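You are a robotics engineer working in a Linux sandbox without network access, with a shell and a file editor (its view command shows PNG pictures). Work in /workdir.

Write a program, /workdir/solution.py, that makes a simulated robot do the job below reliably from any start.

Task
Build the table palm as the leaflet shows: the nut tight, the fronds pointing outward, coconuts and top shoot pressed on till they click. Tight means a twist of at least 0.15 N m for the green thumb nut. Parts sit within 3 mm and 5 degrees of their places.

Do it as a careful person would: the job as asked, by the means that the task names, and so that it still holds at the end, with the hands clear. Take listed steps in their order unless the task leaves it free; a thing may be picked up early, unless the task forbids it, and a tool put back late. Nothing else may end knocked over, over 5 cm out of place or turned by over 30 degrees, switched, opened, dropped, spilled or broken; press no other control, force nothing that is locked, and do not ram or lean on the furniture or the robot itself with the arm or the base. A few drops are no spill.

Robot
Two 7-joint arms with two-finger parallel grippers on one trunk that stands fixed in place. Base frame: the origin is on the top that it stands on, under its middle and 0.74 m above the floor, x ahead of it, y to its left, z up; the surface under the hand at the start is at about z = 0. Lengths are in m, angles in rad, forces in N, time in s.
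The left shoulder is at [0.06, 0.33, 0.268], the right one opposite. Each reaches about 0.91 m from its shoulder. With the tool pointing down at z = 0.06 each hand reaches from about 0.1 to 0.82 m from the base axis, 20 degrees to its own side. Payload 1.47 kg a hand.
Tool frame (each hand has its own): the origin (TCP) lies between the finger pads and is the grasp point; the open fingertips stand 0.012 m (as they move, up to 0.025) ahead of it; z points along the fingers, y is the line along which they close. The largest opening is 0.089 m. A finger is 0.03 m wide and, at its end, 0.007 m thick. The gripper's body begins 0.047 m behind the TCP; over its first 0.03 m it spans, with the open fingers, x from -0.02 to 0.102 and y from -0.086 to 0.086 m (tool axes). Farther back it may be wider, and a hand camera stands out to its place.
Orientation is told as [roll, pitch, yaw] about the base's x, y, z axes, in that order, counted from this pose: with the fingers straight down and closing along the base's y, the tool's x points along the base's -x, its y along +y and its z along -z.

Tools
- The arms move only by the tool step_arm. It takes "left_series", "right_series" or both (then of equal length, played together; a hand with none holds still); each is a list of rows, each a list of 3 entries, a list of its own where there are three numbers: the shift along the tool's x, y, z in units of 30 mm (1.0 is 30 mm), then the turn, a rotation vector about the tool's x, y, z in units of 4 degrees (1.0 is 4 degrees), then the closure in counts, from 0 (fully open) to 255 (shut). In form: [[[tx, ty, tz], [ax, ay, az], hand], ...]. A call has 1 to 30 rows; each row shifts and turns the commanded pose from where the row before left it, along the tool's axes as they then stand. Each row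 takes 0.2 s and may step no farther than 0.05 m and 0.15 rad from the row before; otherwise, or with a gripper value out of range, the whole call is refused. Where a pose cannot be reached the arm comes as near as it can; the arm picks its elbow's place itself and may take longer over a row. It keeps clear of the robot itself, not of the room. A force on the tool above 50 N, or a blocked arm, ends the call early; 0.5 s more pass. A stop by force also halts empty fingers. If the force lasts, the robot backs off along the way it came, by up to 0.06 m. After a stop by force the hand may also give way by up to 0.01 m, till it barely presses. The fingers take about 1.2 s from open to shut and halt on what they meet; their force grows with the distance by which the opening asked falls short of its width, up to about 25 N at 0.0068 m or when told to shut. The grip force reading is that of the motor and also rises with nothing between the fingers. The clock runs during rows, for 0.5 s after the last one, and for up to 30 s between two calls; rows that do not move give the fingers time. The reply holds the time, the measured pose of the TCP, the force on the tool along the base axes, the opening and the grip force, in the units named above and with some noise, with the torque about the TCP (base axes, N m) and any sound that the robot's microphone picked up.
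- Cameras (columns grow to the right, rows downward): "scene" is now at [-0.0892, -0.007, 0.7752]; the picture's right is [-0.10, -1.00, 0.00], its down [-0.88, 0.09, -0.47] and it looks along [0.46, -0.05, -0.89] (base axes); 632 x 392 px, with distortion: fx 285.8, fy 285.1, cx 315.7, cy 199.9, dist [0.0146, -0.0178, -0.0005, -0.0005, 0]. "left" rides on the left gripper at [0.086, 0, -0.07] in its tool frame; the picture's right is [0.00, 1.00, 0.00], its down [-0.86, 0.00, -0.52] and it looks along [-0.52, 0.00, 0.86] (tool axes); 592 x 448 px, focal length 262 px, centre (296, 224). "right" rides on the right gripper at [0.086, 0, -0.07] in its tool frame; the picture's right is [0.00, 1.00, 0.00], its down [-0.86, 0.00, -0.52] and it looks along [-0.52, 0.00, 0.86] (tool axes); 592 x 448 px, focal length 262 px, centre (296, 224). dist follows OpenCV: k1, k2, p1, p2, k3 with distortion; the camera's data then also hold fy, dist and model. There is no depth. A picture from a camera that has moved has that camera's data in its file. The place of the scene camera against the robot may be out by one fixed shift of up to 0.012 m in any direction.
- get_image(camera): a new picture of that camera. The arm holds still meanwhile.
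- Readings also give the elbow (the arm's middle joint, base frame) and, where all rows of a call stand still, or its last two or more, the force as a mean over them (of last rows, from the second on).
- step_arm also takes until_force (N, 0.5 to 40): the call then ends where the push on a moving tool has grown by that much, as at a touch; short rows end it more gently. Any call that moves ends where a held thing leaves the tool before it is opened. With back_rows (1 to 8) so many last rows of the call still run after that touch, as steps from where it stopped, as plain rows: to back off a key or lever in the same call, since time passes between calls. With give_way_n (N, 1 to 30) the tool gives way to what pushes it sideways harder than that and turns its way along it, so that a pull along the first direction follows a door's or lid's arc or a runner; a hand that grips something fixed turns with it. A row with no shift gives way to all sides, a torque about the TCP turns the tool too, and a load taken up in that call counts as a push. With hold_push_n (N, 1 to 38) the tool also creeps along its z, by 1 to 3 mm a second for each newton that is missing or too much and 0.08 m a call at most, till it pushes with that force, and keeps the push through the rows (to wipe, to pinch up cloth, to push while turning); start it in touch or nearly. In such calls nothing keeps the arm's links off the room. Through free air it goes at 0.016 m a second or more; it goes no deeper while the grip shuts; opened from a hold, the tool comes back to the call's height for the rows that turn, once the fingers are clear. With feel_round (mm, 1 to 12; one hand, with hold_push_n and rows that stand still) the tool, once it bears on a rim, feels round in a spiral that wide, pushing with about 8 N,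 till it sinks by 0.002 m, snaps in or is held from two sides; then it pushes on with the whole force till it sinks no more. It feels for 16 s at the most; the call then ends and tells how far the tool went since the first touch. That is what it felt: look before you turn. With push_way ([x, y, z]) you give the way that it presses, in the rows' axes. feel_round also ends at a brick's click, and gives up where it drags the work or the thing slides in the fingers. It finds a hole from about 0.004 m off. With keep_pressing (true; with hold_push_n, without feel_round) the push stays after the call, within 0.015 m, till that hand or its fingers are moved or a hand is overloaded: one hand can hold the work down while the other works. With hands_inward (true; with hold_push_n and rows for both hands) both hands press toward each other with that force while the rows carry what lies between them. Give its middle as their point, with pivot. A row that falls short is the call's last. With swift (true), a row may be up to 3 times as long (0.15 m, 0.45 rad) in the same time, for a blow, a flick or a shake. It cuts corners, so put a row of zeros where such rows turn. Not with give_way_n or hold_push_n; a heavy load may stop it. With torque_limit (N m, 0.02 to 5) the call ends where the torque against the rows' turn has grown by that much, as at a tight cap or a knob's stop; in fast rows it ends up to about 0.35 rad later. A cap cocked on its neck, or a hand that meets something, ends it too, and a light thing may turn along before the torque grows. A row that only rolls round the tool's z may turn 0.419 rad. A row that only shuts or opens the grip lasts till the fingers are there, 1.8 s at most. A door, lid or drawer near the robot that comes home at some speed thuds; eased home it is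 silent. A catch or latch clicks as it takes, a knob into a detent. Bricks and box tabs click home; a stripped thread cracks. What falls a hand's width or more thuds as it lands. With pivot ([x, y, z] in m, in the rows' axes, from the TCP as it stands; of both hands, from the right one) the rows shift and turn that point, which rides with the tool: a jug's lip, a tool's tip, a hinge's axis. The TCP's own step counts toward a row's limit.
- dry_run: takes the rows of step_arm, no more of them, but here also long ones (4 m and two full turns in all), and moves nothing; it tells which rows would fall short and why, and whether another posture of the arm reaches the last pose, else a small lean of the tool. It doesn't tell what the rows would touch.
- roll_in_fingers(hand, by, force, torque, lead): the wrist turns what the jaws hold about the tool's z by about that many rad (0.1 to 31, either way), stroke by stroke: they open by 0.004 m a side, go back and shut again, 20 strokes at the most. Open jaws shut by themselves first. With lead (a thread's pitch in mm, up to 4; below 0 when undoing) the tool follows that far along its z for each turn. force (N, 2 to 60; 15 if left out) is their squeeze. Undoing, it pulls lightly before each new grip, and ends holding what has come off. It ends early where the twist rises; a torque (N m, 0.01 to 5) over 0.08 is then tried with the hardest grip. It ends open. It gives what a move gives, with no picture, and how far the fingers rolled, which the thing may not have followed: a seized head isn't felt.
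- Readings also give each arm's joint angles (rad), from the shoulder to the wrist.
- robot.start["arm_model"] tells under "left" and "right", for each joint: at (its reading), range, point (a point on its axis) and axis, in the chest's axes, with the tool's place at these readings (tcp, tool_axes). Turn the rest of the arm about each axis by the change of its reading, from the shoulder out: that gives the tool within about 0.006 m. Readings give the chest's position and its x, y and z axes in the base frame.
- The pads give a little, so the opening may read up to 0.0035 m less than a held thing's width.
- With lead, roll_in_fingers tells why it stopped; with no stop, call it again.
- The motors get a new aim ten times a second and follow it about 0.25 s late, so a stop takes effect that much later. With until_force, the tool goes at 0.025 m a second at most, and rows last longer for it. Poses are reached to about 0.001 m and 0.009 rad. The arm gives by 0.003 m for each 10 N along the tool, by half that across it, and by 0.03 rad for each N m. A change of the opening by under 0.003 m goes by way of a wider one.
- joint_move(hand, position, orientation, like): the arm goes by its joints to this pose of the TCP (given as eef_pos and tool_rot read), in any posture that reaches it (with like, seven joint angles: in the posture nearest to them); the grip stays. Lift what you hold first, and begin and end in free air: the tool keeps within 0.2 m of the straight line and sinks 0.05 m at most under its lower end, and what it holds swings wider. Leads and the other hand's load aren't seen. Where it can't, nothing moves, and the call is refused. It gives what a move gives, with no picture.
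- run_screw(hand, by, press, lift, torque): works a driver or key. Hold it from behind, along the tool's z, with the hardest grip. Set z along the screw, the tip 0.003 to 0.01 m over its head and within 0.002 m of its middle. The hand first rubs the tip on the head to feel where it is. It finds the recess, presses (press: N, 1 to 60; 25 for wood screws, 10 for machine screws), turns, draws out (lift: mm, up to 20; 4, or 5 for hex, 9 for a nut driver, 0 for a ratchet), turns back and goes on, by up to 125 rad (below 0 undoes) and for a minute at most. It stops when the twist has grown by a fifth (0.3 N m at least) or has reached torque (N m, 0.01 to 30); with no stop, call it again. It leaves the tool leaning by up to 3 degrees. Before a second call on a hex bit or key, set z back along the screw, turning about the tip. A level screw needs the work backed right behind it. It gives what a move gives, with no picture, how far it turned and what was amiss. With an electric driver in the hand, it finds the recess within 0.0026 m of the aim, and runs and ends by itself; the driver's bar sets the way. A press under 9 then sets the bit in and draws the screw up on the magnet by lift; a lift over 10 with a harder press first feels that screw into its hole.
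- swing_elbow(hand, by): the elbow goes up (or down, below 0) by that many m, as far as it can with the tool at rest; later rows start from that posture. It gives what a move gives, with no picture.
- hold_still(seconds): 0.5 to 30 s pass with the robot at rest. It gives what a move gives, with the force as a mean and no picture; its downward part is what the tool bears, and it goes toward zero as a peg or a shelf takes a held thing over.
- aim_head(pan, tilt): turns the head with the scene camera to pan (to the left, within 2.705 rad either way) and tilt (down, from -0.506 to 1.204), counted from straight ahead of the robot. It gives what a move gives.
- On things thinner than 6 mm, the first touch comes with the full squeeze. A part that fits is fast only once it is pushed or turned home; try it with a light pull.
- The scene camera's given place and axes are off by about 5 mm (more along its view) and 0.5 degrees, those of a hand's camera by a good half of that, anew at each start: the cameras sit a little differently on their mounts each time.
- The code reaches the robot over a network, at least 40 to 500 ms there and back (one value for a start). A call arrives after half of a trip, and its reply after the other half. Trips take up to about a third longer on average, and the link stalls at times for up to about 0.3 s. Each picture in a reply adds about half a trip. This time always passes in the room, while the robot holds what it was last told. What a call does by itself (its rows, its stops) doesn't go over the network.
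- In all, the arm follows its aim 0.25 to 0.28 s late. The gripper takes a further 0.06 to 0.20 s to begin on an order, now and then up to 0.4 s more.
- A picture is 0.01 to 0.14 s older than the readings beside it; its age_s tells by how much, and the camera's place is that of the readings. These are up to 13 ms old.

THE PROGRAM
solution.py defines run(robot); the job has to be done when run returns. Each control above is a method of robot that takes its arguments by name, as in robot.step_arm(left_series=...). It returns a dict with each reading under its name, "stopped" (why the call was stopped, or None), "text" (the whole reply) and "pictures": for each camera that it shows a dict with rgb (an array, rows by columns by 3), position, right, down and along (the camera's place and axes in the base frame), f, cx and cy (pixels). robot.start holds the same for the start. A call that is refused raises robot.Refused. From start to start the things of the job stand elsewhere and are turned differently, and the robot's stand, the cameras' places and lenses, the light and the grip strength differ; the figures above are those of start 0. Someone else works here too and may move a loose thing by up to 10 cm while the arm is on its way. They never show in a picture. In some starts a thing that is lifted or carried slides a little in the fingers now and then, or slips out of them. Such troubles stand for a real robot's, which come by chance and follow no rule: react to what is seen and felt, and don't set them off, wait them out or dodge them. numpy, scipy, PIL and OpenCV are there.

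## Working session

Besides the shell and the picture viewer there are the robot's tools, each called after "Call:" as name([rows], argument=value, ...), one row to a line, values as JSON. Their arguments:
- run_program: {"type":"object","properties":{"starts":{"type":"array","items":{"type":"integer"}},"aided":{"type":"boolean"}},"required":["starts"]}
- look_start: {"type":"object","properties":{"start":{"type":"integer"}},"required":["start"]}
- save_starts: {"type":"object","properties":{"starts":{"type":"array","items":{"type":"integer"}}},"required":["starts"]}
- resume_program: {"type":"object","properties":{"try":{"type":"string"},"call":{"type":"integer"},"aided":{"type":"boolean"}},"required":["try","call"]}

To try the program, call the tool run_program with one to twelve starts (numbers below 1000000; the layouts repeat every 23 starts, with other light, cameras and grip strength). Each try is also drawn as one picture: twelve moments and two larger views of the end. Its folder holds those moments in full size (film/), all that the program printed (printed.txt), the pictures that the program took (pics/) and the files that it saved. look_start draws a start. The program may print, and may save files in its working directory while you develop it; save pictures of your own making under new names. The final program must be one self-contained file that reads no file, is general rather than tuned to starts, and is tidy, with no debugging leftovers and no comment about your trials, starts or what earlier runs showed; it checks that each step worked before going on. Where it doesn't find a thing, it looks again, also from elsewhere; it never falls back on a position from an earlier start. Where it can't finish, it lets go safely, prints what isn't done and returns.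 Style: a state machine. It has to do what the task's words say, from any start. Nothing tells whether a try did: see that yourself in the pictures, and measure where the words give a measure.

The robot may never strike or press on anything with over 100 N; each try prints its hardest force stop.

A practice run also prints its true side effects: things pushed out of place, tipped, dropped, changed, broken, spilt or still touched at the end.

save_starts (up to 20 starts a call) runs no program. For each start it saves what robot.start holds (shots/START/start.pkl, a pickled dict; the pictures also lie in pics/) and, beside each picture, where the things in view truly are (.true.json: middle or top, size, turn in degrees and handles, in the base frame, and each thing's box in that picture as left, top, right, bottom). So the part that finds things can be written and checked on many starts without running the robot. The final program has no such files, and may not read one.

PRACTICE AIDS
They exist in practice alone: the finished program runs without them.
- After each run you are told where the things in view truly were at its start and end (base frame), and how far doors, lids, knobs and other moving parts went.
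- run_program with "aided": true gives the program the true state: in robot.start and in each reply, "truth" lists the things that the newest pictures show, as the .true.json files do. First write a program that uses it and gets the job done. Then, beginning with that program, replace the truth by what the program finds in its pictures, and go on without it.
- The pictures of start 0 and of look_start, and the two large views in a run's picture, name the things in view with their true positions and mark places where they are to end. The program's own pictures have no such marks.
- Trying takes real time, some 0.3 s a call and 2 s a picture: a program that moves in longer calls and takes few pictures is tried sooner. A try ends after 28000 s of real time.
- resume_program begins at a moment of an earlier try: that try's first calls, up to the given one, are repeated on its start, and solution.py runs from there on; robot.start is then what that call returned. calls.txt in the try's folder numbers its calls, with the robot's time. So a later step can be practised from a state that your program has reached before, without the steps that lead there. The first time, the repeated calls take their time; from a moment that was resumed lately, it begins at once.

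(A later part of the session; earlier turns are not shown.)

```bash
cd /workdir/dev; cat src/b_arm.py
```

```text
# ---------------------------------------------------------------- arms

OPEN, SHUT = 0.0885, 0.0
ROWS_PER_CALL = 30
HIGH = 0.4
PLAIN_RANGE = np.array([[-4, 4], [-1.2, 4], [-4, 4], [0.45, 4], [-2.35, 2.35], [0.1, 4], [-2.95, 2.95]])


def fingertip(gap):
    """How far the fingertips stand ahead of the TCP at this opening."""
    return np.interp(gap, [0, .008, .019, .037, .054, .072, .0885],
                     [.0238, .0243, .0244, .0236, .0214, .0175, .0113])


class Arm:
    """One arm: its kinematics, the pose it was last told, and its moves."""

    def __init__(self, robot, side):
        self.robot, self.side, self.readings = robot, side, robot.start
        model = robot.start["arm_model"][side]
        chest = frame(robot.start["chest position"], np.transpose(robot.start["chest axes"]))
        self.rest = np.array(model["at"])
        self.limits = np.clip(model["range"], PLAIN_RANGE[:, :1], PLAIN_RANGE[:, 1:])
        self.axes = unit(np.array(model["axis"]) @ chest[:3, :3].T)
        self.pivots = carry(chest, model["point"])
        self.rest_pose = chest @ frame(model["tcp"], Rotation.from_matrix(np.transpose(model["tool_axes"])).as_matrix())
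        self.shoulder = self.pivots[0]
        self.outward = np.sign(self.shoulder[1])
        self.bias = np.zeros(3)
        self.mount = np.eye(4)
        self.closure, self.heard = 0, []
        self.aim, self.aim_weight = self.pose, 1

    @property
    def pose(self):
        axes = Rotation.from_euler("xyz", self.readings[self.side + "_tool_rot"]).as_matrix()
        return frame(self.bias + self.readings[self.side + "_eef_pos"], axes @ DOWNWARD)

    @property
    def joints(self):
        return np.array(self.readings[self.side + "_joint angles"])

    @property
    def gap(self):
        return self.readings[self.side + "_finger_gap"]

    @property
    def force(self):
        return np.array(self.readings[self.side + "_ft_force"])

    @property
    def twist(self):
        return self.polar(self.pose, self.joints[6])[3]

    @property
    def drift(self):
        """How far the joints have wandered from the plain posture, in which the elbow is on top."""
        return np.abs(self.joints - self.postures(self.pose[None])[0][0])[[2, 4, 5]].max()

    @property
    def parking(self):
        return self.from_polar(0.46, self.outward * 70 * DEG, HIGH)

    @property
    def parked(self):
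        return norm(self.aim[:3, 3] - self.parking[:3, 3]) < 0.03

    def chain(self, joints):
        """Tool poses, joint axes and joint pivots for a stack of postures."""
        link = np.tile(np.eye(4), (len(joints), 1, 1))
        axes, pivots = [], []
        for axis, pivot, angles in zip(self.axes, self.pivots, (joints - self.rest).T):
            axes.append(link[:, :3, :3] @ axis)
            pivots.append(carry(link, pivot))
            hinge = np.tile(np.eye(4), (len(joints), 1, 1))
            hinge[:, :3, :3] = Rotation.from_rotvec(np.outer(angles, axis)).as_matrix()
            hinge[:, :3, 3] = pivot - hinge[:, :3, :3] @ pivot
            link = link @ hinge
        return link @ self.rest_pose, np.stack(axes, 1), np.stack(pivots, 1)

    def links(self, joints):
        """Points along the forearm and the wrist, for a stack of postures."""
        poses, _, pivots = self.chain(joints)
        share = np.linspace(0, 1, 8)[:, None, None]
        spans = [(pivots[:, 3], pivots[:, 5]), (pivots[:, 5], poses[:, :3, 3] - 0.25 * poses[:, :3, 2])]
        return np.concatenate([start + share * (end - start) for start, end in spans]).swapaxes(0, 1)

    def postures(self, poses):
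        """The plain postures for a stack of tool poses, and each one's room to its limits (below 0: out of reach)."""
        wrists = poses[:, :3, 3] - 0.15 * poses[:, :3, 2] - self.shoulder
        bearing = heading(wrists)
        twist = wrap(tool_angles(poses)[0] - bearing)
        lean = np.arcsin(np.clip(np.sum(poses[:, :2, 2] * unit(wrists[:, :2]), axis=1), -1, 1))
        zero = np.zeros(len(poses))
        lift = np.interp(norm(wrists[:, :2]), [0.2, 0.45, 0.72], [-0.5, 0.2, 0.9])
        bend = np.interp(norm(wrists[:, :2]), [0.2, 0.45, 0.72], [2.9, 2.2, 1.0])
        joints = np.c_[-self.outward * bearing, lift, zero, bend, zero, np.pi - lift - bend - lean,
                       self.outward * twist]
        free = [0, 1, 3, 4, 5, 6]
        for _ in range(14):
            reached, axes, pivots = self.chain(joints)
            error = np.c_[poses[:, :3, 3] - reached[:, :3, 3],
                          0.3 * spin(poses[:, :3, :3] @ np.swapaxes(reached[:, :3, :3], 1, 2))]
            levers = np.concatenate([np.cross(axes, reached[:, None, :3, 3] - pivots), 0.3 * axes], 2)[:, free]
            normal = levers @ np.swapaxes(levers, 1, 2) + 1e-4 * np.eye(6)
            step = np.linalg.solve(normal, levers @ error[..., None])[..., 0]
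            joints[:, free] += step / np.maximum(1, np.abs(step).max(1) / 0.5)[:, None]
        room = np.minimum(joints - self.limits[:, 0], self.limits[:, 1] - joints)
        return joints, np.where(norm(error) < 1 * MM, room.min(1), -1.0)

    def polar(self, pose, wound=None):
        """Radius, bearing and height about the shoulder, the hand's twist against that bearing, tilt and roll."""
        offset = pose[:3, 3] - self.shoulder
        yaw, tilt, roll = tool_angles(pose)
        twist = yaw - heading(offset)
        near = 0.0 if wound is None else self.outward * wound
        return np.array([norm(offset[:2]), heading(offset), pose[2, 3], near + wrap(twist - near), tilt, roll])

    def from_polar(self, radius, bearing, height, twist=0.0, tilt=0.0, roll=0.0):
        x, y = self.shoulder[:2] + radius * np.array([np.cos(bearing), np.sin(bearing)])
        return tool_pose((x, y, height), bearing + twist, tilt, roll)

    def sweep(self, stations):
        """Poses that lead round the shoulder from one polar station through the others."""
        poses = []
        for start, end in zip(stations, stations[1:]):
            change = end - start
            length = norm(np.array([change[0], change[1] * max(start[0], end[0]), change[2]]))
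            turning = max(abs(change[1] + change[3]), abs(change[3]), abs(change[1])) + norm(change[4:])
            count = int(max(1, np.ceil(length / 0.034), np.ceil(turning / 0.135)))
            poses += [self.from_polar(*(start + change * k / count)) for k in range(1, count + 1)]
        return poses

    def arc(self, goal):
        """Poses that lead to goal without winding the wrist past its ends."""
        return self.sweep([self.polar(self.aim, self.joints[6]), self.polar(goal)])

    def rows(self, poses, start=None):
        rows, before = [], self.aim if start is None else start
        for pose in poses:
            step = inverse(before) @ pose
            rows.append([(step[:3, 3] / 0.03).tolist(), (spin(step) / (4 * DEG)).tolist(), self.closure])
            before = pose
        return rows

    def reaches(self, poses):
        """Whether the robot itself says that it can follow these poses."""
        stride = int(np.ceil(len(poses) / ROWS_PER_CALL))
        try:
            reply = self.robot.dry_run(**{self.side + "_series": self.rows(poses[::-1][::stride][::-1])})
        except self.robot.Refused:
            return False
        return not reply.get(self.side + " hand would fall short")

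    def note(self, reply, aim=None):
        """Takes a reply in; without `aim` the commanded pose is unknown and is taken from the readings."""
        self.readings = reply
        self.heard += re.findall(r"\w+", " ".join(re.findall(r"heard:(.*)", reply["text"])))
        if aim is None:
            self.aim, self.aim_weight = self.pose, 1
        else:
            self.aim = aim
        return reply

    def play(self, poses, settle=1, **options):
        """Follows the poses, a row each; gives the last reply."""
        poses = list(poses) + [poses[-1]] * settle
        for begin in range(0, len(poses), ROWS_PER_CALL):
            part = poses[begin:begin + ROWS_PER_CALL]
            reply = self.robot.step_arm(**{self.side + "_series": self.rows(part)}, **options)
            if spoilt(reply) or "hold_push_n" in options or "give_way_n" in options:
                return self.note(reply)
            self.note(reply, part[-1])
        if settle > 1 and norm(self.force) < 2.5:
            self.aim_weight = min(self.aim_weight + 1, 8)
            self.aim = nudged(self.aim, difference(self.pose, self.aim) / self.aim_weight)
        return reply

    def swing_to(self, goal):
        """Goes to goal by the joints, into the plain posture; where the robot finds no such way, round the shoulder."""
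        orientation = Rotation.from_matrix(goal[:3, :3] @ DOWNWARD).as_euler("xyz")
        try:
            return self.note(self.robot.joint_move(hand=self.side, position=(goal[:3, 3] - self.bias).tolist(),
                                                   orientation=orientation.tolist(),
                                                   like=self.postures(goal[None])[0][0].tolist()))
        except self.robot.Refused:
            return self.play(self.arc(goal))

    def glide(self, goal, step=0.03, **options):
        return self.play(straight(self.aim, goal, step), **options)

    def close_in(self, goal, force=5):
        """Goes straight to goal, the last bit from where the tool is measured to be. False if it meets something."""
        way = self.aim[:3, 3] - goal[:3, 3]
        for pose in (shift(*unit(way) * min(norm(way), 4 * MM)) @ goal, goal):
            reply = self.glide(pose, 5 * MM, settle=2, until_force=force)
            if spoilt(reply):
                return False
            self.aim = self.pose
        return True

    def move_by(self, way, step=0.01, **options):
        return self.glide(shift(*way) @ self.aim, step, **options)

    def roll(self, angle, rate, **options):
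        """Turns the tool about its own z by `rate` a row."""
        count = max(1, int(np.ceil(abs(angle) / rate)))
        return self.play([self.aim @ turn(z=angle * k / count) for k in range(1, count + 1)], **options)

    def set_gap(self, gap):
        self.closure = 255 if gap <= SHUT else int(np.clip(round((0.0905 - gap) / 0.000358), 0, 255))
        return self.play([self.aim], settle=0)

    def load(self):
        """The weight that hangs on the tool."""
        force = self.play([self.aim] * 15, settle=0).get(self.side + "_mean force", np.zeros(3))
        log("load", force)  #D
        return -force[2]

    def look(self):
        view = View(self.robot.get_image(camera=self.side)["pictures"][self.side], self)
        correction = 0.6 * np.clip(view.tool[:3, 3] - self.pose[:3, 3], -1.5 * MM, 1.5 * MM)
        self.bias, self.aim = self.bias + correction, shift(*correction) @ self.aim
        return view


def spoilt(reply):
    """Whether a move was stopped or fell short."""
    return bool(reply["stopped"]) or "out of reach" in reply["text"]


def play_together(paths, settle=1):
    """Moves both arms at once, each along its own poses."""
    length = max(len(poses) for poses in paths.values()) + settle
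    paths = {arm: list(poses) + [poses[-1]] * (length - len(poses)) for arm, poses in paths.items()}
    for begin in range(0, length, ROWS_PER_CALL):
        parts = {arm: poses[begin:begin + ROWS_PER_CALL] for arm, poses in paths.items()}
        reply = next(iter(paths)).robot.step_arm(**{arm.side + "_series": arm.rows(parts[arm]) for arm in paths})
        for arm in paths:
            arm.note(reply, None if spoilt(reply) else parts[arm][-1])
        if spoilt(reply):
            return False
    return True
```

```bash
cd /workdir/dev; cat src/h_table.py
```

```text
@dataclass(eq=False)
class Part:
    """Its state is "loose", "held", "built" or, if it has turned out to be something else, "stranger"."""
    shape: Shape
    pose: np.ndarray
    state: str = "loose"
    score: float = 0.0
    confirmed: bool = False
    failures: list = field(default_factory=list)

    @property
    def middle(self):
        return carry(self.pose, self.shape.middle)

    @property
    def solids(self):
        return [carry(self.pose, solid) for solid in self.shape.solids]

    @property
    def footprint(self):
        mask = np.zeros(MAP_CELLS, np.uint8)
        for solid in self.solids:
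            mark_footprint(mask, solid)
        return mask > 0


TRUNK_PLATE = grid((-0.12, 0.076), (-0.03, 0.03), (0.075, 0.115))
LINK_RADIUS = 0.045
# What a hand keeps off, as ends and radius: for the left arm, from its own shoulder's foot or from the parked arm's.
OWN_FOOT = [((0, 0, 0), (0, 0, 0.163), 0.085), ((0, 0, 0), (0, 0, 0.3), 0.072)]
PARKED_ARM = [((0, 0, 0), (0, 0, 0.6), 0.081), ((0.062, 0.03, 0.273), (0.055, 0.031, 0.382), 0.071)]
MAST = [((-0.06, 0, 0.1), (-0.11, 0, 0.8), 0.025)]


def bulk(arm, load):
    """Points all over the hand and what it holds, in the tool's frame."""
    return np.vstack(hand_points(round(arm.gap, 2)) + (() if load is None else (load,)))


class Table:
    """All that is known of the things on the table, and how the arms get about among them."""

    def __init__(self, arms):
        self.arms, self.parts = arms, []
        self.clutter = np.zeros(MAP_CELLS, np.float32)
        self.top = np.zeros(MAP_CELLS, bool)
        self.feet = np.zeros(MAP_CELLS, np.float32)
        for arm in arms:
            self.feet[footprint(circle(0.064, 0, centre=arm.shoulder))] = 0.015
            self.feet[footprint(circle(0.05, 0, centre=arm.shoulder))] = 0.33
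        self.feet[footprint(circle(0.052, 0))] = 0.075
        self.feet[footprint(grid((-0.1, 0.02), (-0.02, 0.02), (0,)))] = 0.8
        self.columns = np.maximum(self.feet, footprint(TRUNK_PLATE) * np.float32(TRUNK_PLATE[:, 2].max()))

    def other(self, arm):
        return self.arms[arm is self.arms[0]]

    def those(self, state, shape=None):
        return [part for part in self.parts if part.state == state and shape in (None, part.shape)]

    def lacking(self):
        """How many parts of each shape are not known to be anywhere."""
        known = [part.shape for part in self.parts if part.state != "stranger"]
        return {shape: count - known.count(shape) for shape, count in KIT.items() if known.count(shape) < count}

    def map_clutter(self, scans):
        """Maps what the scans show besides the known parts and the robot."""
        layers = np.array([scan.heights_apart_from(self.parts, [other for other in scans if other is not scan])
                           for scan in scans])
        seen = np.isfinite(layers).any(0) & (widened(self.columns, 0.016) == 0)
        highest, usual = np.zeros((2,) + MAP_CELLS, np.float32)
        highest[seen], usual[seen] = np.nanmax(layers[:, seen], 0), np.nanmedian(layers[:, seen], 0)
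        hidden = widened(np.uint8(sum((part.footprint for part in self.parts), np.zeros(MAP_CELLS)) > 0), 0.012) > 0
        self.clutter = np.maximum(tall_things(highest, ~seen), low_things(usual, ~seen, hidden)) * ~hidden
        if self.parts:
            self.top |= footprint(np.array([part.middle for part in self.parts]), 0.04)

    def admit(self, part):
        """Adds a part that may so far have been mapped as clutter."""
        self.parts.append(part)
        self.clutter[(widened(np.uint8(part.footprint), 0.012) > 0) & (self.clutter < 0.061)] = 0

    def forget_strangers(self):
        """Turns them into clutter, among which a part may yet be found."""
        for part in self.those("stranger"):
            self.clutter = np.maximum(self.clutter, part.footprint * np.float32(np.vstack(part.solids)[:, 2].max()))
            self.parts.remove(part)

    def relief(self, *left_out):
        tops = [(solid[:, 2].max(), solid) for part in self.parts if part not in left_out and part.state != "held"
                for solid in part.solids]
        heights = np.zeros(MAP_CELLS, np.float32)
        for top, corners in sorted(tops, key=first):
            mark_footprint(heights, corners, top)
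        return Relief(np.maximum(heights, self.clutter), self.columns)

    def elbow_room(self, arm, poses, links, gap):
        """How far the hand and the links stay off the rest of the robot, the other arm parked."""
        hand, room = carry(poses, hand_outline(round(gap, 2))), np.full(len(poses), 0.1)
        for capsules, foot in ((OWN_FOOT, arm.shoulder), (PARKED_ARM, self.other(arm).shoulder), (MAST, np.zeros(3))):
            for points, girth in [(hand, 0)] + [(links, LINK_RADIUS)] * (capsules is not OWN_FOOT):
                local = (points - foot * (1, 1, 0)) * (1, arm.outward, 1)
                near = norm(local[..., :2]).min(1) < 0.25
                for start, end, radius in capsules if near.any() else ():
                    room[near] = np.minimum(room[near], distance_to_segment(local[near], start, end).min(1) - radius - girth)
        return room

    def judge(self, arm, poses, gap, relief):
        """A cost for each tool pose: infinite where it is out of reach or touches something."""
        costs = np.full(len(poses), np.inf)
        clear = np.nonzero(relief.hand_clearance(poses, gap) > 0.5 * MM)[0]
        if len(clear):
            joints, room = arm.postures(poses[clear])
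            clear, joints, room = clear[room > 0.03], joints[room > 0.03], room[room > 0.03]
        if len(clear):
            links = arm.links(joints)
            crowding = -self.elbow_room(arm, poses[clear], links, gap)
            strain = 4 * np.maximum(0.45 - room, 0) + 120 * np.maximum(crowding + 0.02, 0)
            strain += 0.1 * np.abs(joints[:, 6]) + 0.3 * np.maximum(np.abs(joints[:, 4]) - 0.8, 0)
            costs[clear] = np.where((crowding < 0) & (relief.arm_clearance(links) > 0), strain, np.inf)
        return costs

    def lifted(self, arm, poses, points, relief, level):
        """The poses raised to pass over everything (`level`: with no dip or slope), and how well the arm can take them."""
        line = poses[:, 2, 3].copy()
        needed = line - relief.clearance(carry(poses, points), 0.016) + 0.016
        for _ in range(3):
            needed = ndimage.maximum_filter1d(needed, 3)
            floor = np.maximum(needed, min(line[0], line[-1]) if level else line)
            poses[:, 2, 3] = np.minimum(np.maximum.accumulate(floor), np.maximum.accumulate(floor[::-1])[::-1])
            joints, room = arm.postures(poses)
            links = arm.links(joints)
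            lacking = np.maximum(-relief.arm_clearance(links), 0)
            if lacking.max() < 2 * MM and poses[:, 2, 3].max() < 0.55:
                return poses, min(room.min(), 10 * self.elbow_room(arm, poses, links, arm.gap).min())
            needed = np.where(lacking > 0, poses[:, 2, 3] + lacking + 5 * MM, needed)
        return poses, -np.inf

    def route(self, arm, goal, relief, load=None):
        """Poses that lead up, over everything and straight down to goal, or None."""
        points = bulk(arm, load)
        start, end = arm.polar(arm.aim, arm.joints[6]), arm.polar(goal, arm.postures(goal[None])[0][0, 6])
        detours = [[np.r_[radius, station[1:4], lean * station[4:]] for station in (start, end)]
                   for radius, lean in ((0.42, 0), (0.3, 1), (0.3, 0), (0.55, 1), (0.23, 1), (0.23, 0))]
        awkward = []
        for detour in [[]] + detours:
            poses = np.array([arm.aim] + arm.sweep([start, *detour, end]))
            poses, ease = self.lifted(arm, poses, points, relief, load is not None)
            path = [arm.aim]
            for pose in [*poses, goal] if np.isfinite(ease) else ():
                if norm(difference(pose, path[-1])) > 1e-4:
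                    path += straight(path[-1], pose, 0.045 if load is None else 0.035, 0.14)
            path = path[1:] or path
            if ease > 0 and arm.reaches(path):
                return path
            if -np.inf < ease <= 0:
                awkward.append((-ease, path))
        return next((path for _, path in sorted(awkward, key=first)[:3] if arm.reaches(path)), None)

    def perch(self, arm, pose):
        """The place high up, between the shoulder and a pose, where the arm can safely move by its joints."""
        _, bearing, _, twist, _, _ = arm.polar(pose)
        bearing = arm.outward * np.clip(arm.outward * bearing, -60 * DEG * self.other(arm).parked, 100 * DEG)
        return arm.from_polar(0.42, bearing, HIGH, np.clip(twist, -2.7, 2.7))

    def edge_toward(self, arm, goal, relief, load):
        """A straight way that touches nothing and brings the hand nearer to goal or more upright, or None."""
        points, gain = bulk(arm, load), goal[2, 3] - arm.aim[2, 3]
        righting = np.cross(UP, arm.aim[:3, 2])
        changes = [np.r_[way, share * righting] for way in grid((-0.07, 0, 0.07), (-0.07, 0, 0.07), (0, gain / 3, gain))
                   for share in (0, 0.5, 1)[:1 + 2 * (norm(righting) > 0.1)] if share or norm(way) > 0.02]
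        for change in sorted(changes, key=lambda change: norm(arm.aim[:3, 3] + change[:3] - goal[:3, 3])):
            passed = np.array(straight(arm.aim, nudged(arm.aim, change), 0.01, 0.03))
            path, plumb = straight(arm.aim, passed[-1]), not np.delete(change, 2).any()
            if (plumb or relief.clearance(carry(passed, points), CELL).min() > 0) and arm.reaches(path):
                return path
        return None

    def rise(self, arm, load=None):
        """Brings the hand up to its perch, or near it."""
        for _ in range(6):
            perch, relief = self.perch(arm, arm.aim), self.relief()
            if arm.aim[2, 3] > HIGH - 0.03 and norm(arm.aim[:3, 3] - perch[:3, 3]) < 0.2:
                return
            path = self.route(arm, perch, relief, load) or self.edge_toward(arm, perch, relief, load)
            if path is None:
                break
            arm.play(path)
        raise Setback("the hand can't rise")

    def park(self, arm):
        if not arm.parked:
            self.rise(arm)
            arm.swing_to(arm.parking)

    def way_to(self, arm, goal, relief, load=None, bearable_drift=-1):
        """A route to goal, for which an arm that is parked, has wandered far or finds none first swings round."""
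        path = None if arm.parked or arm.drift > 1.0 else self.route(arm, goal, relief, load)
        if path is None and (arm.parked or arm.drift > bearable_drift):
            self.rise(arm, load)
            arm.swing_to(self.perch(arm, goal))
            path = self.route(arm, goal, relief, load)
        return path

    def vantage_points(self, arm, target, radius, distance, tilts, relief):
        """Tool poses from which the arm's camera sees a thing, and their costs."""
        sight = (LENS @ arm.mount)[:3] @ np.array([[0, 0], [-0.22, 0], [0.975, 0], [0, 1]])
        options = list(itertools.product(np.arange(0, 360, 24) * DEG, np.array(tilts) * DEG,
                                         np.array([1, 1.25, 1.6, 2.1]) * distance))
        poses = np.array([tool_pose(target, yaw, tilt) @ shift(*-(sight @ (far, 1))) for yaw, tilt, far in options])
        costs = self.judge(arm, poses, arm.gap, relief) + [2.5 * (far / distance - 1) for _, _, far in options]
        eyes = carry(poses, LENS[:3, 3])
        costs[~relief.open_sight(eyes, target, radius) | (relief.hand_clearance(poses, arm.gap) < 0.015)] = np.inf
        return poses, costs

    def views_of(self, arm, target, radius, distance, apart, tilts=(-25, -5, 20, 42)):
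        """Yields pictures of a place, each from another side."""
        relief = self.relief()
        poses, costs = self.vantage_points(arm, target, radius, distance, tilts, relief)
        sights = carry(poses, LENS[:3, 3]) - target
        twists = np.array([arm.polar(pose)[3] for pose in poses])
        while np.isfinite(costs).any():
            best = np.argmin(costs + 0.35 * np.abs(twists - arm.polar(arm.aim, arm.joints[6])[3]))
            path = self.way_to(arm, poses[best], relief, bearable_drift=0.5)
            costs[best] = np.inf
            if path is not None:
                arm.play(path, settle=2)
                costs += 6 * np.maximum(1 - angle_between(sights, sights[best]) / apart, 0)
                yield arm.look()

    def overviews_of(self, arm, target):
        return self.views_of(arm, target, 0.03, 0.3, 45 * DEG, (10, 25, 45))

    def scans_of(self, arm, place):
        """Yields scans of the table round a place, each from another side."""
        for view in self.overviews_of(arm, np.r_[place[:2], 0.02]):
            station, views = arm.aim, [view]
            inward = turn(z=heading(arm.shoulder - station[:3, 3]))
            for step in ((0, 0.05, 0), (0.05, 0, 0)):
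                paths = (self.route(arm, shift(*carry(inward, step) * sign) @ station, self.relief()) for sign in (1, -1))
                path = next(filter(None, paths), None)
                if path:
                    arm.play(path, settle=2)
                    views.append(arm.look())
            if len(views) == 3:
                yield Scan(views)


SURVEYS = [[(0.28, -50, 10), (0.28, 10, 10), (0.28, 70, 10), (0.54, 45, 22), (0.54, 3, 22), (0.54, -38, 22)],
           [(0.25, -25, 0), (0.25, 40, 0), (0.25, 105, 0), (0.58, 75, 32), (0.58, 25, 32), (0.58, -18, 32)],
           [(0.4, -45, 20), (0.4, 25, 20), (0.4, 95, 20), (0.66, 55, 42), (0.66, 12, 42), (0.66, -30, 42)]]
SURVEY_HEIGHT = 0.38


def survey(arms, stations):
    """Both hands pass over the table, side by side, and take three pictures at each station (radius, bearing, tilt)."""
    trios = []
    for arm in arms:
        arm.closure = 255
    mirrored = [station for _, ring in itertools.groupby(stations, lambda station: station[0])
                for station in list(ring)[::-1]]
    for pair in zip(stations, mirrored):
        views = {arm: [] for arm in arms}
        for offset in ((0, 0), (0, 0.06), (0.06, 0)):
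            paths = {}
            for arm, (radius, bearing, tilt) in zip(arms, pair):
                bearing = arm.outward * bearing * DEG
                station = arm.from_polar(radius, bearing, SURVEY_HEIGHT, tilt=tilt * DEG)
                paths[arm] = arm.arc(shift(*turn(z=bearing)[:2, :2] @ offset) @ station)
            play_together(paths, settle=2)
            for arm in arms:
                views[arm].append(arm.look())
        trios += [trio for trio in views.values() if norm(trio[0].eye - trio[2].eye) > 0.04]
    return trios
```

```bash
cd /workdir/dev; cat src/j_plan.py
```

```text
# ---------------------------------------------------------------- ways to hold a part

@dataclass(eq=False)
class Grip:
    """Where the fingers close on a shape (mm, degrees): about `centre`, along the y axis as turned by `axes`.

    The fingertips go `depth` past the centre but stay above `floor`; `slides` move them along the tool's x.
    It can be turned about the shape's z by `spin_step` (0: by any angle). As they close, the fingers may right the
    part by one of the `rolls`. With it the part may also be set down on the sides `rests`."""
    centre: tuple
    width: float
    floor: float
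    tilts: tuple
    slides: tuple = (0,)
    spin_step: float = 0
    depth: float = 6
    mounts: bool = True
    cost: float = 0.0
    axes: np.ndarray = field(default_factory=turn)
    rolls: tuple = (0,)
    rests: list = field(default_factory=list)


def carrying(centre, width, spin_step=0, slides=(0,), **more):
    """A grip from any side that serves to move or turn a part, but not to mount it."""
    return Grip(centre, width, 1.8, tuple(range(-180, 180, 15)), slides, spin_step, mounts=False, **more)


def makeshift_grips(shape, lying):
    """Grips from above, across its whole width, that serve to move a part `lying` aslant to a better place."""
    grips = []
    for yaw in range(0, 180, 15) if abs(lying[2, 2]) < np.cos(6 * DEG) and shape is not FROND else ():
        axes = frame(axes=lying[:3, :3].T) @ turn(z=yaw * DEG)
        across = (shape.corners - shape.middle) @ axes[:3, 1]
        centre = shape.middle + axes[:3, 1] * (across.min() + across.max()) / 2
        if np.ptp(across) < OPEN - 3 * MM:
            grips.append(Grip(tuple(centre / MM), np.ptp(across) / MM, -np.inf, range(-30, 31, 15), (-7, 0, 7), 180,
                              mounts=False, cost=3, axes=axes, rests=[-lying[2, :3]]))
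    return grips


LEANING = tuple(range(-30, 61, 10))
HOPELESS = 40  # a cost from which on a plan is only a last resort
GRIPS = {
    **{ring: [Grip((0, 0, 11.4), width, 1.8, (-27, -31, -35, -37, 54), (-9, 3, 6), 30),
              carrying((0, 0, 11.4), width / np.cos(15 * DEG))]
       for ring, width in zip(RINGS, (50.2, 42.2, 34.8))},
    COLLAR: [Grip((0, 0, 20), 21.6, 11, (0, -12, 12, -24, 24, -34, 45), (-7, 0, 7), depth=8),
             carrying((0, 0, 20), 21.6), carrying((0, 0, 4), 69.6, depth=4)],
    CROWN: [Grip((0, 0, 21), 28, 15.8, (0, -10, 10, -22, 22, -34, 34), (-9, -4, 0, 4, 9)),
            carrying((0, 0, 7), 84.8, cost=2)],
    NUT: [Grip((0, 0, 13), 25.2, 3, (0,), depth=7), carrying((0, 0, 13), 25.2, 0, (-8, 0, 8), depth=4),
          Grip((0, 0, 16.5), 25.2, 1.8, (-65, -60, 60, 65), (-3, -1, 1, 3), depth=4, mounts=False)],
    COCONUT: [Grip((0, 0, 16), 20.4, 9.5, LEANING, (-7, 0, 7)), carrying((0, 0, 16), 20.4)],
    SHOOT: [Grip((0, 0, 30), 19, 9, LEANING, (-7, 0, 7), 60, 10), carrying((0, 0, 8), 13.6, 0, (-9, 0, 9)),
            carrying((0, 0, 34), 19, 60, (-9, 0, 9))],
    FROND: [Grip((-1, 0, 31), 5.8, 0, (-32, 32), (-10, 10), 180, 3, rolls=(0, -16, 16)),
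            Grip((0, 0, 23), 9.2, 14.5, (-10, 0, 10), (0,), 180, 7, cost=HOPELESS),
            carrying((0, 0, 16), 5.8, 180, (-9, 0, 9), depth=5, rolls=(0, -22, 22)),
            carrying((53, 0, 44.2), 8, 180, axes=turn(y=5 * DEG) @ turn(x=-90 * DEG), cost=0.3, rolls=(0, -20, 20)),
            carrying((53, 0, 42), 31.4, 180, cost=1.5),
            carrying((0, 0, 18), 15.8, 180, (-9, -5, 5, 9), axes=turn(z=90 * DEG), cost=1.5)]}
UNSEEN_BULK = {FROND: [np.vstack([grid((x,), (-width, width), heights) for x, width, heights in (
    (0, 0.1, (28, 31)), (10, 2.9, (31, 33.5)), (18, 5.3, (34, 38)), (34, 10.2, (40, 43)))]) * MM]}


@dataclass(eq=False)
class Hold:
    """A pose of the tool in a part's frame. Holds of one family differ only by the part's symmetry."""
    grip: Grip
    pose: np.ndarray
    cost: float
    family: tuple
    opening: float = 0.0
    misread: np.ndarray = None
    merit: float = 0.0
    failures: int = 0
    astray: bool = False

    @property
    def width(self):
        return self.grip.width * MM

    @property
    def centre(self):
        return np.multiply(self.grip.centre, MM)

    def agrees_with(self, gap):
        return max(self.width - 7 * MM, 2 * MM) < gap < self.width + 6.5 * MM

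    def load(self, shape):
        """Points all over the part, in the tool's frame; if it has gone astray, wherever it may have swung to."""
        centre, points = (carry(inverse(self.pose), points) for points in (self.centre, skin(shape.solids, 0.01)))
        swings = (-70, -35, 0, 35, 70) if self.astray else (0,)
        return np.vstack([centre + carry(turn(y=swing * DEG), points - centre) for swing in swings])


def holds(grip, lying=None, level=0.0):
    """The ways to apply a grip, the fingertips as deep as its floor and the `level` round a part `lying` so allow."""
    found, width = [], grip.width * MM
    corners = grid((-0.0155, 0.0155), (-width / 2 - 0.007, width / 2 + 0.007), (0,))
    origin = shift(*np.multiply(grip.centre, MM)) @ grip.axes
    aligned = 0 if grip.spin_step or lying is None else heading(lying[2]) / DEG
    for spun, tilt in itertools.product(aligned + np.arange(0, 360, grip.spin_step or 15), grip.tilts):
        centred = origin @ tool_pose((0, 0, 0), spun * DEG, tilt * DEG)
        limits, awkward = [(centred, grip.floor * MM)] if centred[2, 2] < -0.3 else [], 0.0
        if lying is not None:
            world = lying @ centred
            if world[2, 2] > -0.4 or abs(world[2, 1]) > 0.45:
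                continue
            limits.append((world, level + 1.8 * MM))
            awkward = 1.2 * (1 + world[2, 2]) + 3 * abs(world[2, 1])
        for slide in grip.slides:
            ends = corners - (slide * MM, 0, 0)
            depth = min([grip.depth * MM] + [(carry(pose, ends)[:, 2].min() - floor) / -pose[2, 2] for pose, floor in limits])
            if depth > 1.4 * MM:
                cost = grip.cost + 0.25 * (grip.depth - depth / MM) + 0.03 * abs(slide) + awkward
                family = (grip.centre, grip.mounts, tilt, slide, spun if grip.spin_step == 180 else 0)
                found.append(Hold(grip, centred @ shift(-slide * MM, 0, depth - fingertip(width)), cost, family))
    return found


@lru_cache(maxsize=None)
def shape_points(shape):
    return skin(shape.solids + UNSEEN_BULK.get(shape, []), 2.5 * MM)


def points_of(parts):
    return np.vstack([np.zeros((0, 3))] + [carry(part.pose, shape_points(part.shape)) for part in parts])


def hand_distance(tool, gap, points, way=(0, 0, 0), enough=5 * MM):
    """About how near the hand comes to these points, at this pose and while it moves straight from it by `way`."""
    local = np.float32(tool[:3, :3].T) @ np.float32(points - tool[:3, 3]).T
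    nearest = enough
    for solid in hand_solids(round(gap, 4)):
        swept = np.vstack([solid, solid + way @ tool[:3, :3]])
        near = local
        for axis, low, high in zip(range(3), swept.min(0) - enough, swept.max(0) + enough):
            near = near[:, (near[axis] > low) & (near[axis] < high)]
        if near.size:
            faces = ConvexHull(swept).equations
            nearest = min(nearest, (faces[:, :3] @ near + faces[:, 3:]).max(0).min())
        if nearest < 0:
            break
    return nearest


def fits(shape, hold):
    """Whether the fingers reach the gripped faces without meeting the rest of the part."""
    return hand_distance(hold.pose, hold.width + 1.2 * MM, shape_points(shape)) > 0


def hands_agree(giving, taking):
    """Whether two hands can hold a part together, and each draw straight back from it."""
    if angle_between(giving.pose[:3, 2], taking.pose[:3, 2]) < 55 * DEG:
        return False
    for moving, resting in ((taking, giving), (giving, taking)):
        points = carry(resting.pose, np.vstack(hand_points(round(resting.width, 3))))
        for gap in (moving.width, min(moving.width + WIDE, OPEN)):
            if hand_distance(moving.pose, gap, points, -STAND_OFF * moving.pose[:3, 2]) < 3.5 * MM:
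                return False
    return True


# ---------------------------------------------------------------- planning a part's way to its seat

WIDE, NARROW, STAND_OFF, FAR_OFF = 14 * MM, 7 * MM, 40 * MM, 110 * MM
MOST_CHANGES, ROOMY = 3, 8 * MM


def way_up(tool):
    """The steepest way up on which the pads slide along what lies between them."""
    return unit(UP - tool[2, 1] * tool[:3, 1])


@dataclass(eq=False)
class Step:
    """Take, put down, hand over or mount: by which arm and hold, where the part is then, and what follows."""
    kind: str
    cost: float
    arm: Arm
    hold: Hold
    pose: np.ndarray
    then: "Step" = None
    way_out: np.ndarray = None
    room: float = ROOMY

    @property
    def tool(self):
        return self.pose @ self.hold.pose

    @property
    def length(self):
        return 1 + (self.then.length if self.then else 0)

    def followed_by(self, step):
        self.then, self.cost = step, self.cost + step.cost
        return self

    def repeats(self, other):
        change = difference(self.tool, other.tool)
        return self.arm is other.arm and norm(change[:3]) < 0.03 and norm(change[3:]) < 30 * DEG

    def likeness(self, other):
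        return (0.4 * (self.arm is other.arm) + 1.5 * self.repeats(other) + 0.4 * (self.hold.grip is other.hold.grip)
                + 0.8 * (self.hold.family == other.hold.family))


def cheapest(steps):
    return min(filter(None, steps), key=lambda step: step.cost, default=None)


def simplest(plans):
    """The first of the plans that is not hopeless; if all are, the best of them."""
    best = None
    for plan in plans:
        best = cheapest([best, plan])
        if best and best.cost < HOPELESS:
            break
    return best


class Planner:
    """Finds the steps that bring a part to one of these seats or, with no seats, to a free place on the table."""

    def __init__(self, table, part, seats=()):
        self.table, self.part, self.shape, self.seats = table, part, part.shape, np.array(seats)
        self.others = [other for other in table.parts if other is not part and (len(seats) or other.state != "stranger")]
        self.built = [other for other in self.others if other.state == "built"]
        self.ground = Relief(table.clutter, table.feet)
        self.loose, self.all = table.relief(part, *self.built), table.relief(part)
        self.known = {}

    def first_step(self):
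        return simplest(self.take(self.part.pose, changes) for changes in range(MOST_CHANGES + 1))

    def next_step(self, arm, hold):
        return simplest(self.onward(arm, hold, changes) for changes in range(MOST_CHANGES + 1))

    def ease(self):
        """2 if the part can be taken with room to spare, 1 if only just, 0 if not at all."""
        ease = 0
        for step in self.takes(self.part.pose):
            ease = 1 + (step.room > ROOMY / 2)
            if ease == 2:
                break
        return ease

    def remembered(self, key, work, *arguments):
            self.known[key] = work(*arguments)

    def burdened(self, step):
        """The step, made dearer by its likeness to those that have failed, and hopeless if it has failed twice."""
        failures = [failed for failed in self.part.failures if failed.kind == step.kind]
        step.cost += sum(map(step.likeness, failures)) + HOPELESS * (sum(map(step.repeats, failures)) // 2)
        return step

    def surroundings(self, pose):
        points = np.vstack([points_of(self.others), skin([TRUNK_PLATE], 0.005)])
        return points[norm(points[:, :2] - pose[:2, 3]) < 0.3]

    def clear_way(self, step, lying):
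        """Finds the opening and the way by which the hand gets to the part `lying` so, and out with it."""
        tool, hold, own = step.tool, step.hold, carry(lying, shape_points(self.shape))
        near = self.remembered(lying.tobytes(), self.surroundings, lying)
        gaps = [min(hold.width + play, OPEN) for play in (WIDE, NARROW)]
        ways = STAND_OFF * way_up(tool), -0.05 * tool[:3, 2], -FAR_OFF * tool[:3, 2], FAR_OFF * way_up(tool)
        for (narrow, gap), (number, way) in itertools.product(enumerate(gaps), enumerate(ways)):
            passed = np.array([shift(*share * way) @ tool for share in np.linspace(0, 1, 5)])
            if (self.ground.hand_clearance(passed, gap).min() > 0
                    and (own[:, 2].min() > 0.04 or self.all.clearance(own + way, 0) > 0)
                    and self.all.hand_clearance(passed[-1:], gap)[0] > 0
                    and hand_distance(tool, gap, own, way) > 1 * MM and hand_distance(tool, gap, near, way) > 1.2 * MM
                    and np.isfinite(self.table.judge(step.arm, passed[-1:], gap, self.all)[0])):
                hold.opening, step.way_out = gap, way
                step.room = hand_distance(tool, gap, near[near[:, 2] > 0.12], way, ROOMY)
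                step.cost += 0.8 * narrow + 0.5 * number + 0.1 * ((ROOMY - step.room) / MM) ** 2
                return True
        return False

    def takes(self, lying, mounting_only=False):
        """Yields the ways to take the part `lying` so: the best of each family and arm, best first."""
        options, plugged = [], lying[2, 2] > np.cos(6 * DEG)
        level = lying[2, 3] + PLUGGED[FROND] if plugged and self.shape is FROND else 0.0
        for grip in GRIPS[self.shape] + ([] if len(self.seats) else makeshift_grips(self.shape, lying)):
            for roll in grip.rolls if grip.mounts or not mounting_only else ():
                centre = shift(*np.multiply(grip.centre, MM))
                pose = lying @ centre @ turn(x=roll * DEG) @ inverse(centre)
                if roll and (plugged or carry(pose, self.shape.corners)[:, 2].min() < -5 * MM):
                    continue
                applied = [hold for hold in holds(grip, pose, level) if fits(self.shape, hold)]
                for arm in self.table.arms if applied else ():
                    tools = pose @ np.array([hold.pose for hold in applied])
                    costs = self.table.judge(arm, tools, applied[0].width + NARROW, self.ground)
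                    costs += (0.3 if grip.mounts else 0.1) * abs(roll) + 3 * (arm.postures(shift(z=0.2) @ tools)[1] < 0)
                    options += [self.burdened(Step("take", cost + hold.cost, arm, copy.copy(hold), pose))
                                for cost, hold in zip(costs, applied) if np.isfinite(cost)]
        served = set()
        for step in sorted(options, key=lambda option: option.cost):
            if (step.arm, step.hold.family) not in served and self.clear_way(step, lying):
                served.add((step.arm, step.hold.family))
                yield step

    def take(self, pose, changes):
        """The best take from which the part gets there with so many changes of hold."""
        best, successes = None, 0
        for step in self.takes(pose, len(self.seats) and not changes):
            if best and (step.cost > best.cost + 1 and step.room == ROOMY or successes > (2 if changes else 12)):
                break
            onward = self.remembered((step.arm, step.hold.family, changes), self.onward, step.arm, step.hold, changes)
            if onward:
                best, successes = cheapest([best, step.followed_by(onward)]), successes + 1
        return best

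    def onward(self, arm, hold, changes):
        if DEV_SCR and changes == 2: return self.hand_over(arm, hold, 2)  #D
        if not len(self.seats):
            return self.put_down(arm, hold)
        if not changes:
            return self.mount(arm, hold) if hold.grip.mounts else None
        return cheapest([self.put_down(arm, hold, changes), self.hand_over(arm, hold, changes)])

    def mount(self, arm, hold):
        tools = self.seats @ hold.pose
        above = shift(z=ROD_TOP + 0.03 - min(self.seats[0][2, 3], 0.17))
        costs = self.table.judge(arm, tools, hold.width + NARROW, self.loose)
        costs = (costs + self.table.judge(arm, above @ tools, hold.width, self.loose)) / 2 + 1.5 * (1 + tools[:, 2, 2])
        if self.shape is FROND:
            leaves = carry(self.seats, FROND.middle)
            costs += sum(3 * np.maximum(1 - norm(leaves[:, :2] - other.middle[:2]) / 0.16, 0)
                         for other in self.others if other.state == "loose")
        points = self.remembered("built", points_of, self.built)
        steps = [self.burdened(Step("mount", cost, arm, hold, seat)) for cost, seat in zip(costs, self.seats)
                 if np.isfinite(cost)]
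        best = None
        for step in sorted(steps, key=lambda option: option.cost):
            if best and best.cost <= step.cost:
                break
            room = hand_distance(step.tool, hold.width, points, 0.03 * UP, 6 * MM)
            if room > 0:
                room = min(room, 1 * MM + hand_distance(step.tool, hold.width + NARROW, points, 0.03 * UP))
            if room > (2 * MM if hold.misread is None else 0.5 * MM):
                step.cost += 0.12 * (6 - room / MM) ** 2
                best = cheapest([best, step])
        return best

    def free_spots(self):
        """Clear places on the table, near the palm but not under its fronds."""
        blocked = (np.maximum(self.all.heights, self.all.columns) > 0) | ~self.table.top
        room = ndimage.distance_transform_edt(~blocked) * CELL - self.shape.radius
        spots = MAP_CORNER + (np.argwhere(room[::5, ::5] > 0.012) * 5 + 0.5) * CELL
        distances = norm(spots - self.built[0].pose[:2, 3])
        costs = np.abs(distances - 0.27) * np.where(distances < 0.27, 8, 2) + 30 * np.maximum(0.06 - room[cells(spots)], 0)
        costs += sum(15 * np.maximum(0.27 - norm(spots - arm.shoulder[:2]), 0) for arm in self.table.arms)
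        chosen = []
        for spot in spots[np.argsort(costs)]:
            if len(chosen) < 6 and all(norm(spot - other) > 0.1 for other in chosen):
                chosen.append(spot)
        return chosen

    def put_down(self, arm, hold, changes=0):
        """Where to put the part down so that it can be taken better; with no `changes`, just anywhere."""
        hand = carry(hold.pose, np.vstack(hand_solids(round(hold.width + NARROW, 4))))
        symmetry = self.shape.period or 15 * DEG
        for rest in self.shape.rests + hold.grip.rests:
            if DEV_SCR and rest is not DEV_SCR[1]: continue  #D
            downs = [carry(turn(z=angle), unit(np.array(rest, float))) for angle in np.arange(0, 6.28, symmetry)]
            down = max(downs, key=lambda down: down @ hold.pose[:3, 2] - 3 * abs(down @ hold.pose[:3, 1]))
            lie = self.shape.resting(down)
            if (rest is IN_RACK or down @ hold.pose[:3, 2] < 0.4 or abs(down @ hold.pose[:3, 1]) > 0.45
                    or carry(lie, hand)[:, 2].min() < 0.8 * MM):
                continue
            for order, spot in enumerate(self.remembered("spots", self.free_spots)):
                poses = np.array([shift(*spot) @ turn(z=yaw * DEG) @ lie for yaw in range(0, 360, 20)])
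                costs = self.table.judge(arm, poses @ hold.pose, hold.width + NARROW, self.all) + 0.2 * order
                steps = [self.burdened(Step("put down", cost + 1, arm, hold, pose))
                         for cost, pose in zip(costs, poses) if np.isfinite(cost)]
                for step in sorted(steps, key=lambda option: option.cost)[:3]:
                    if not changes:
                        return step
                    again = self.remembered((step.pose.tobytes(), changes), self.take, step.pose, changes - 1)
                    if again:
                        return step.followed_by(again)
                if steps and (changes > 1 or order > 2):
                    break
        return None

    def hand_over(self, arm, hold, changes):
        if self.shape is COCONUT:
            return None
        other, steps = self.table.other(arm), []
        for taking in self.remembered("in the air", self.holds_in_the_air):
            if len(steps) < 3 and (taking.grip.mounts or changes > 1) and hands_agree(hold, taking):
                onward = self.remembered((other, taking.family, changes - 1), self.onward, other, taking, changes - 1)
                meeting = onward and self.meeting(arm, hold, taking)
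                if meeting:
                    steps.append(self.burdened(meeting.followed_by(onward)))
        return cheapest(steps)

    def holds_in_the_air(self):
        found = []
        for hold in sorted((hold for grip in GRIPS[self.shape] for hold in holds(grip)), key=lambda hold: hold.cost):
            hold.opening = min(hold.width + WIDE, OPEN)
            if fits(self.shape, hold) and hand_distance(hold.pose, hold.opening, shape_points(self.shape),
                                                        -STAND_OFF * hold.pose[:3, 2]) > 1.5 * MM:
                found.append(hold)
        return found

    def meeting(self, arm, giving, taking):
        """Where in the air one arm best holds the part for the other."""
        other, one, two = self.table.other(arm), giving.pose[:3, 2], taking.pose[:3, 2]
        across = unit(one - two)
        between = unit(one + two) if norm(one + two) > 0.1 else unit(np.cross(across, giving.pose[:3, 1] + 0.01))
        level = frame(axes=Rotation.align_vectors([(0, -arm.outward, 0), (0, 0, -1)], [across, between])[0].as_matrix())
        poses = np.array([shift(*place) @ turn(z=yaw * DEG) @ turn(x=lean * DEG) @ turn(y=swing * DEG) @ level
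                          @ shift(*-self.shape.middle)
                          for place in grid((0.3, 0.4, 0.5), (0,), (0.25, 0.36))
                          for yaw in (-30, 0, 30) for lean in (-20, 0, 20) for swing in range(-90, 91, 30)])
        costs = np.zeros(len(poses))
        for back, (hand, hold) in itertools.product((0, FAR_OFF), ((arm, giving), (other, taking))):
            left = np.isfinite(costs)
            if not left.any():
                return None
            tools = poses[left] @ hold.pose @ shift(z=-back)
            costs[left] += self.table.judge(hand, tools, OPEN, self.all) / 2 + 1.5 * np.maximum(tools[:, 2, 2] + 0.4, 0)
            costs[left] += np.where(self.all.hand_clearance(tools, OPEN) < 0.04, np.inf, 0)
        best = costs.argmin()
        if np.isinf(costs[best]):
            return None
        step = Step("hand over", costs[best] + 2 + taking.cost, other, copy.copy(taking), poses[best])
        step.way_out = -STAND_OFF * step.tool[:3, 2]
        return step
```

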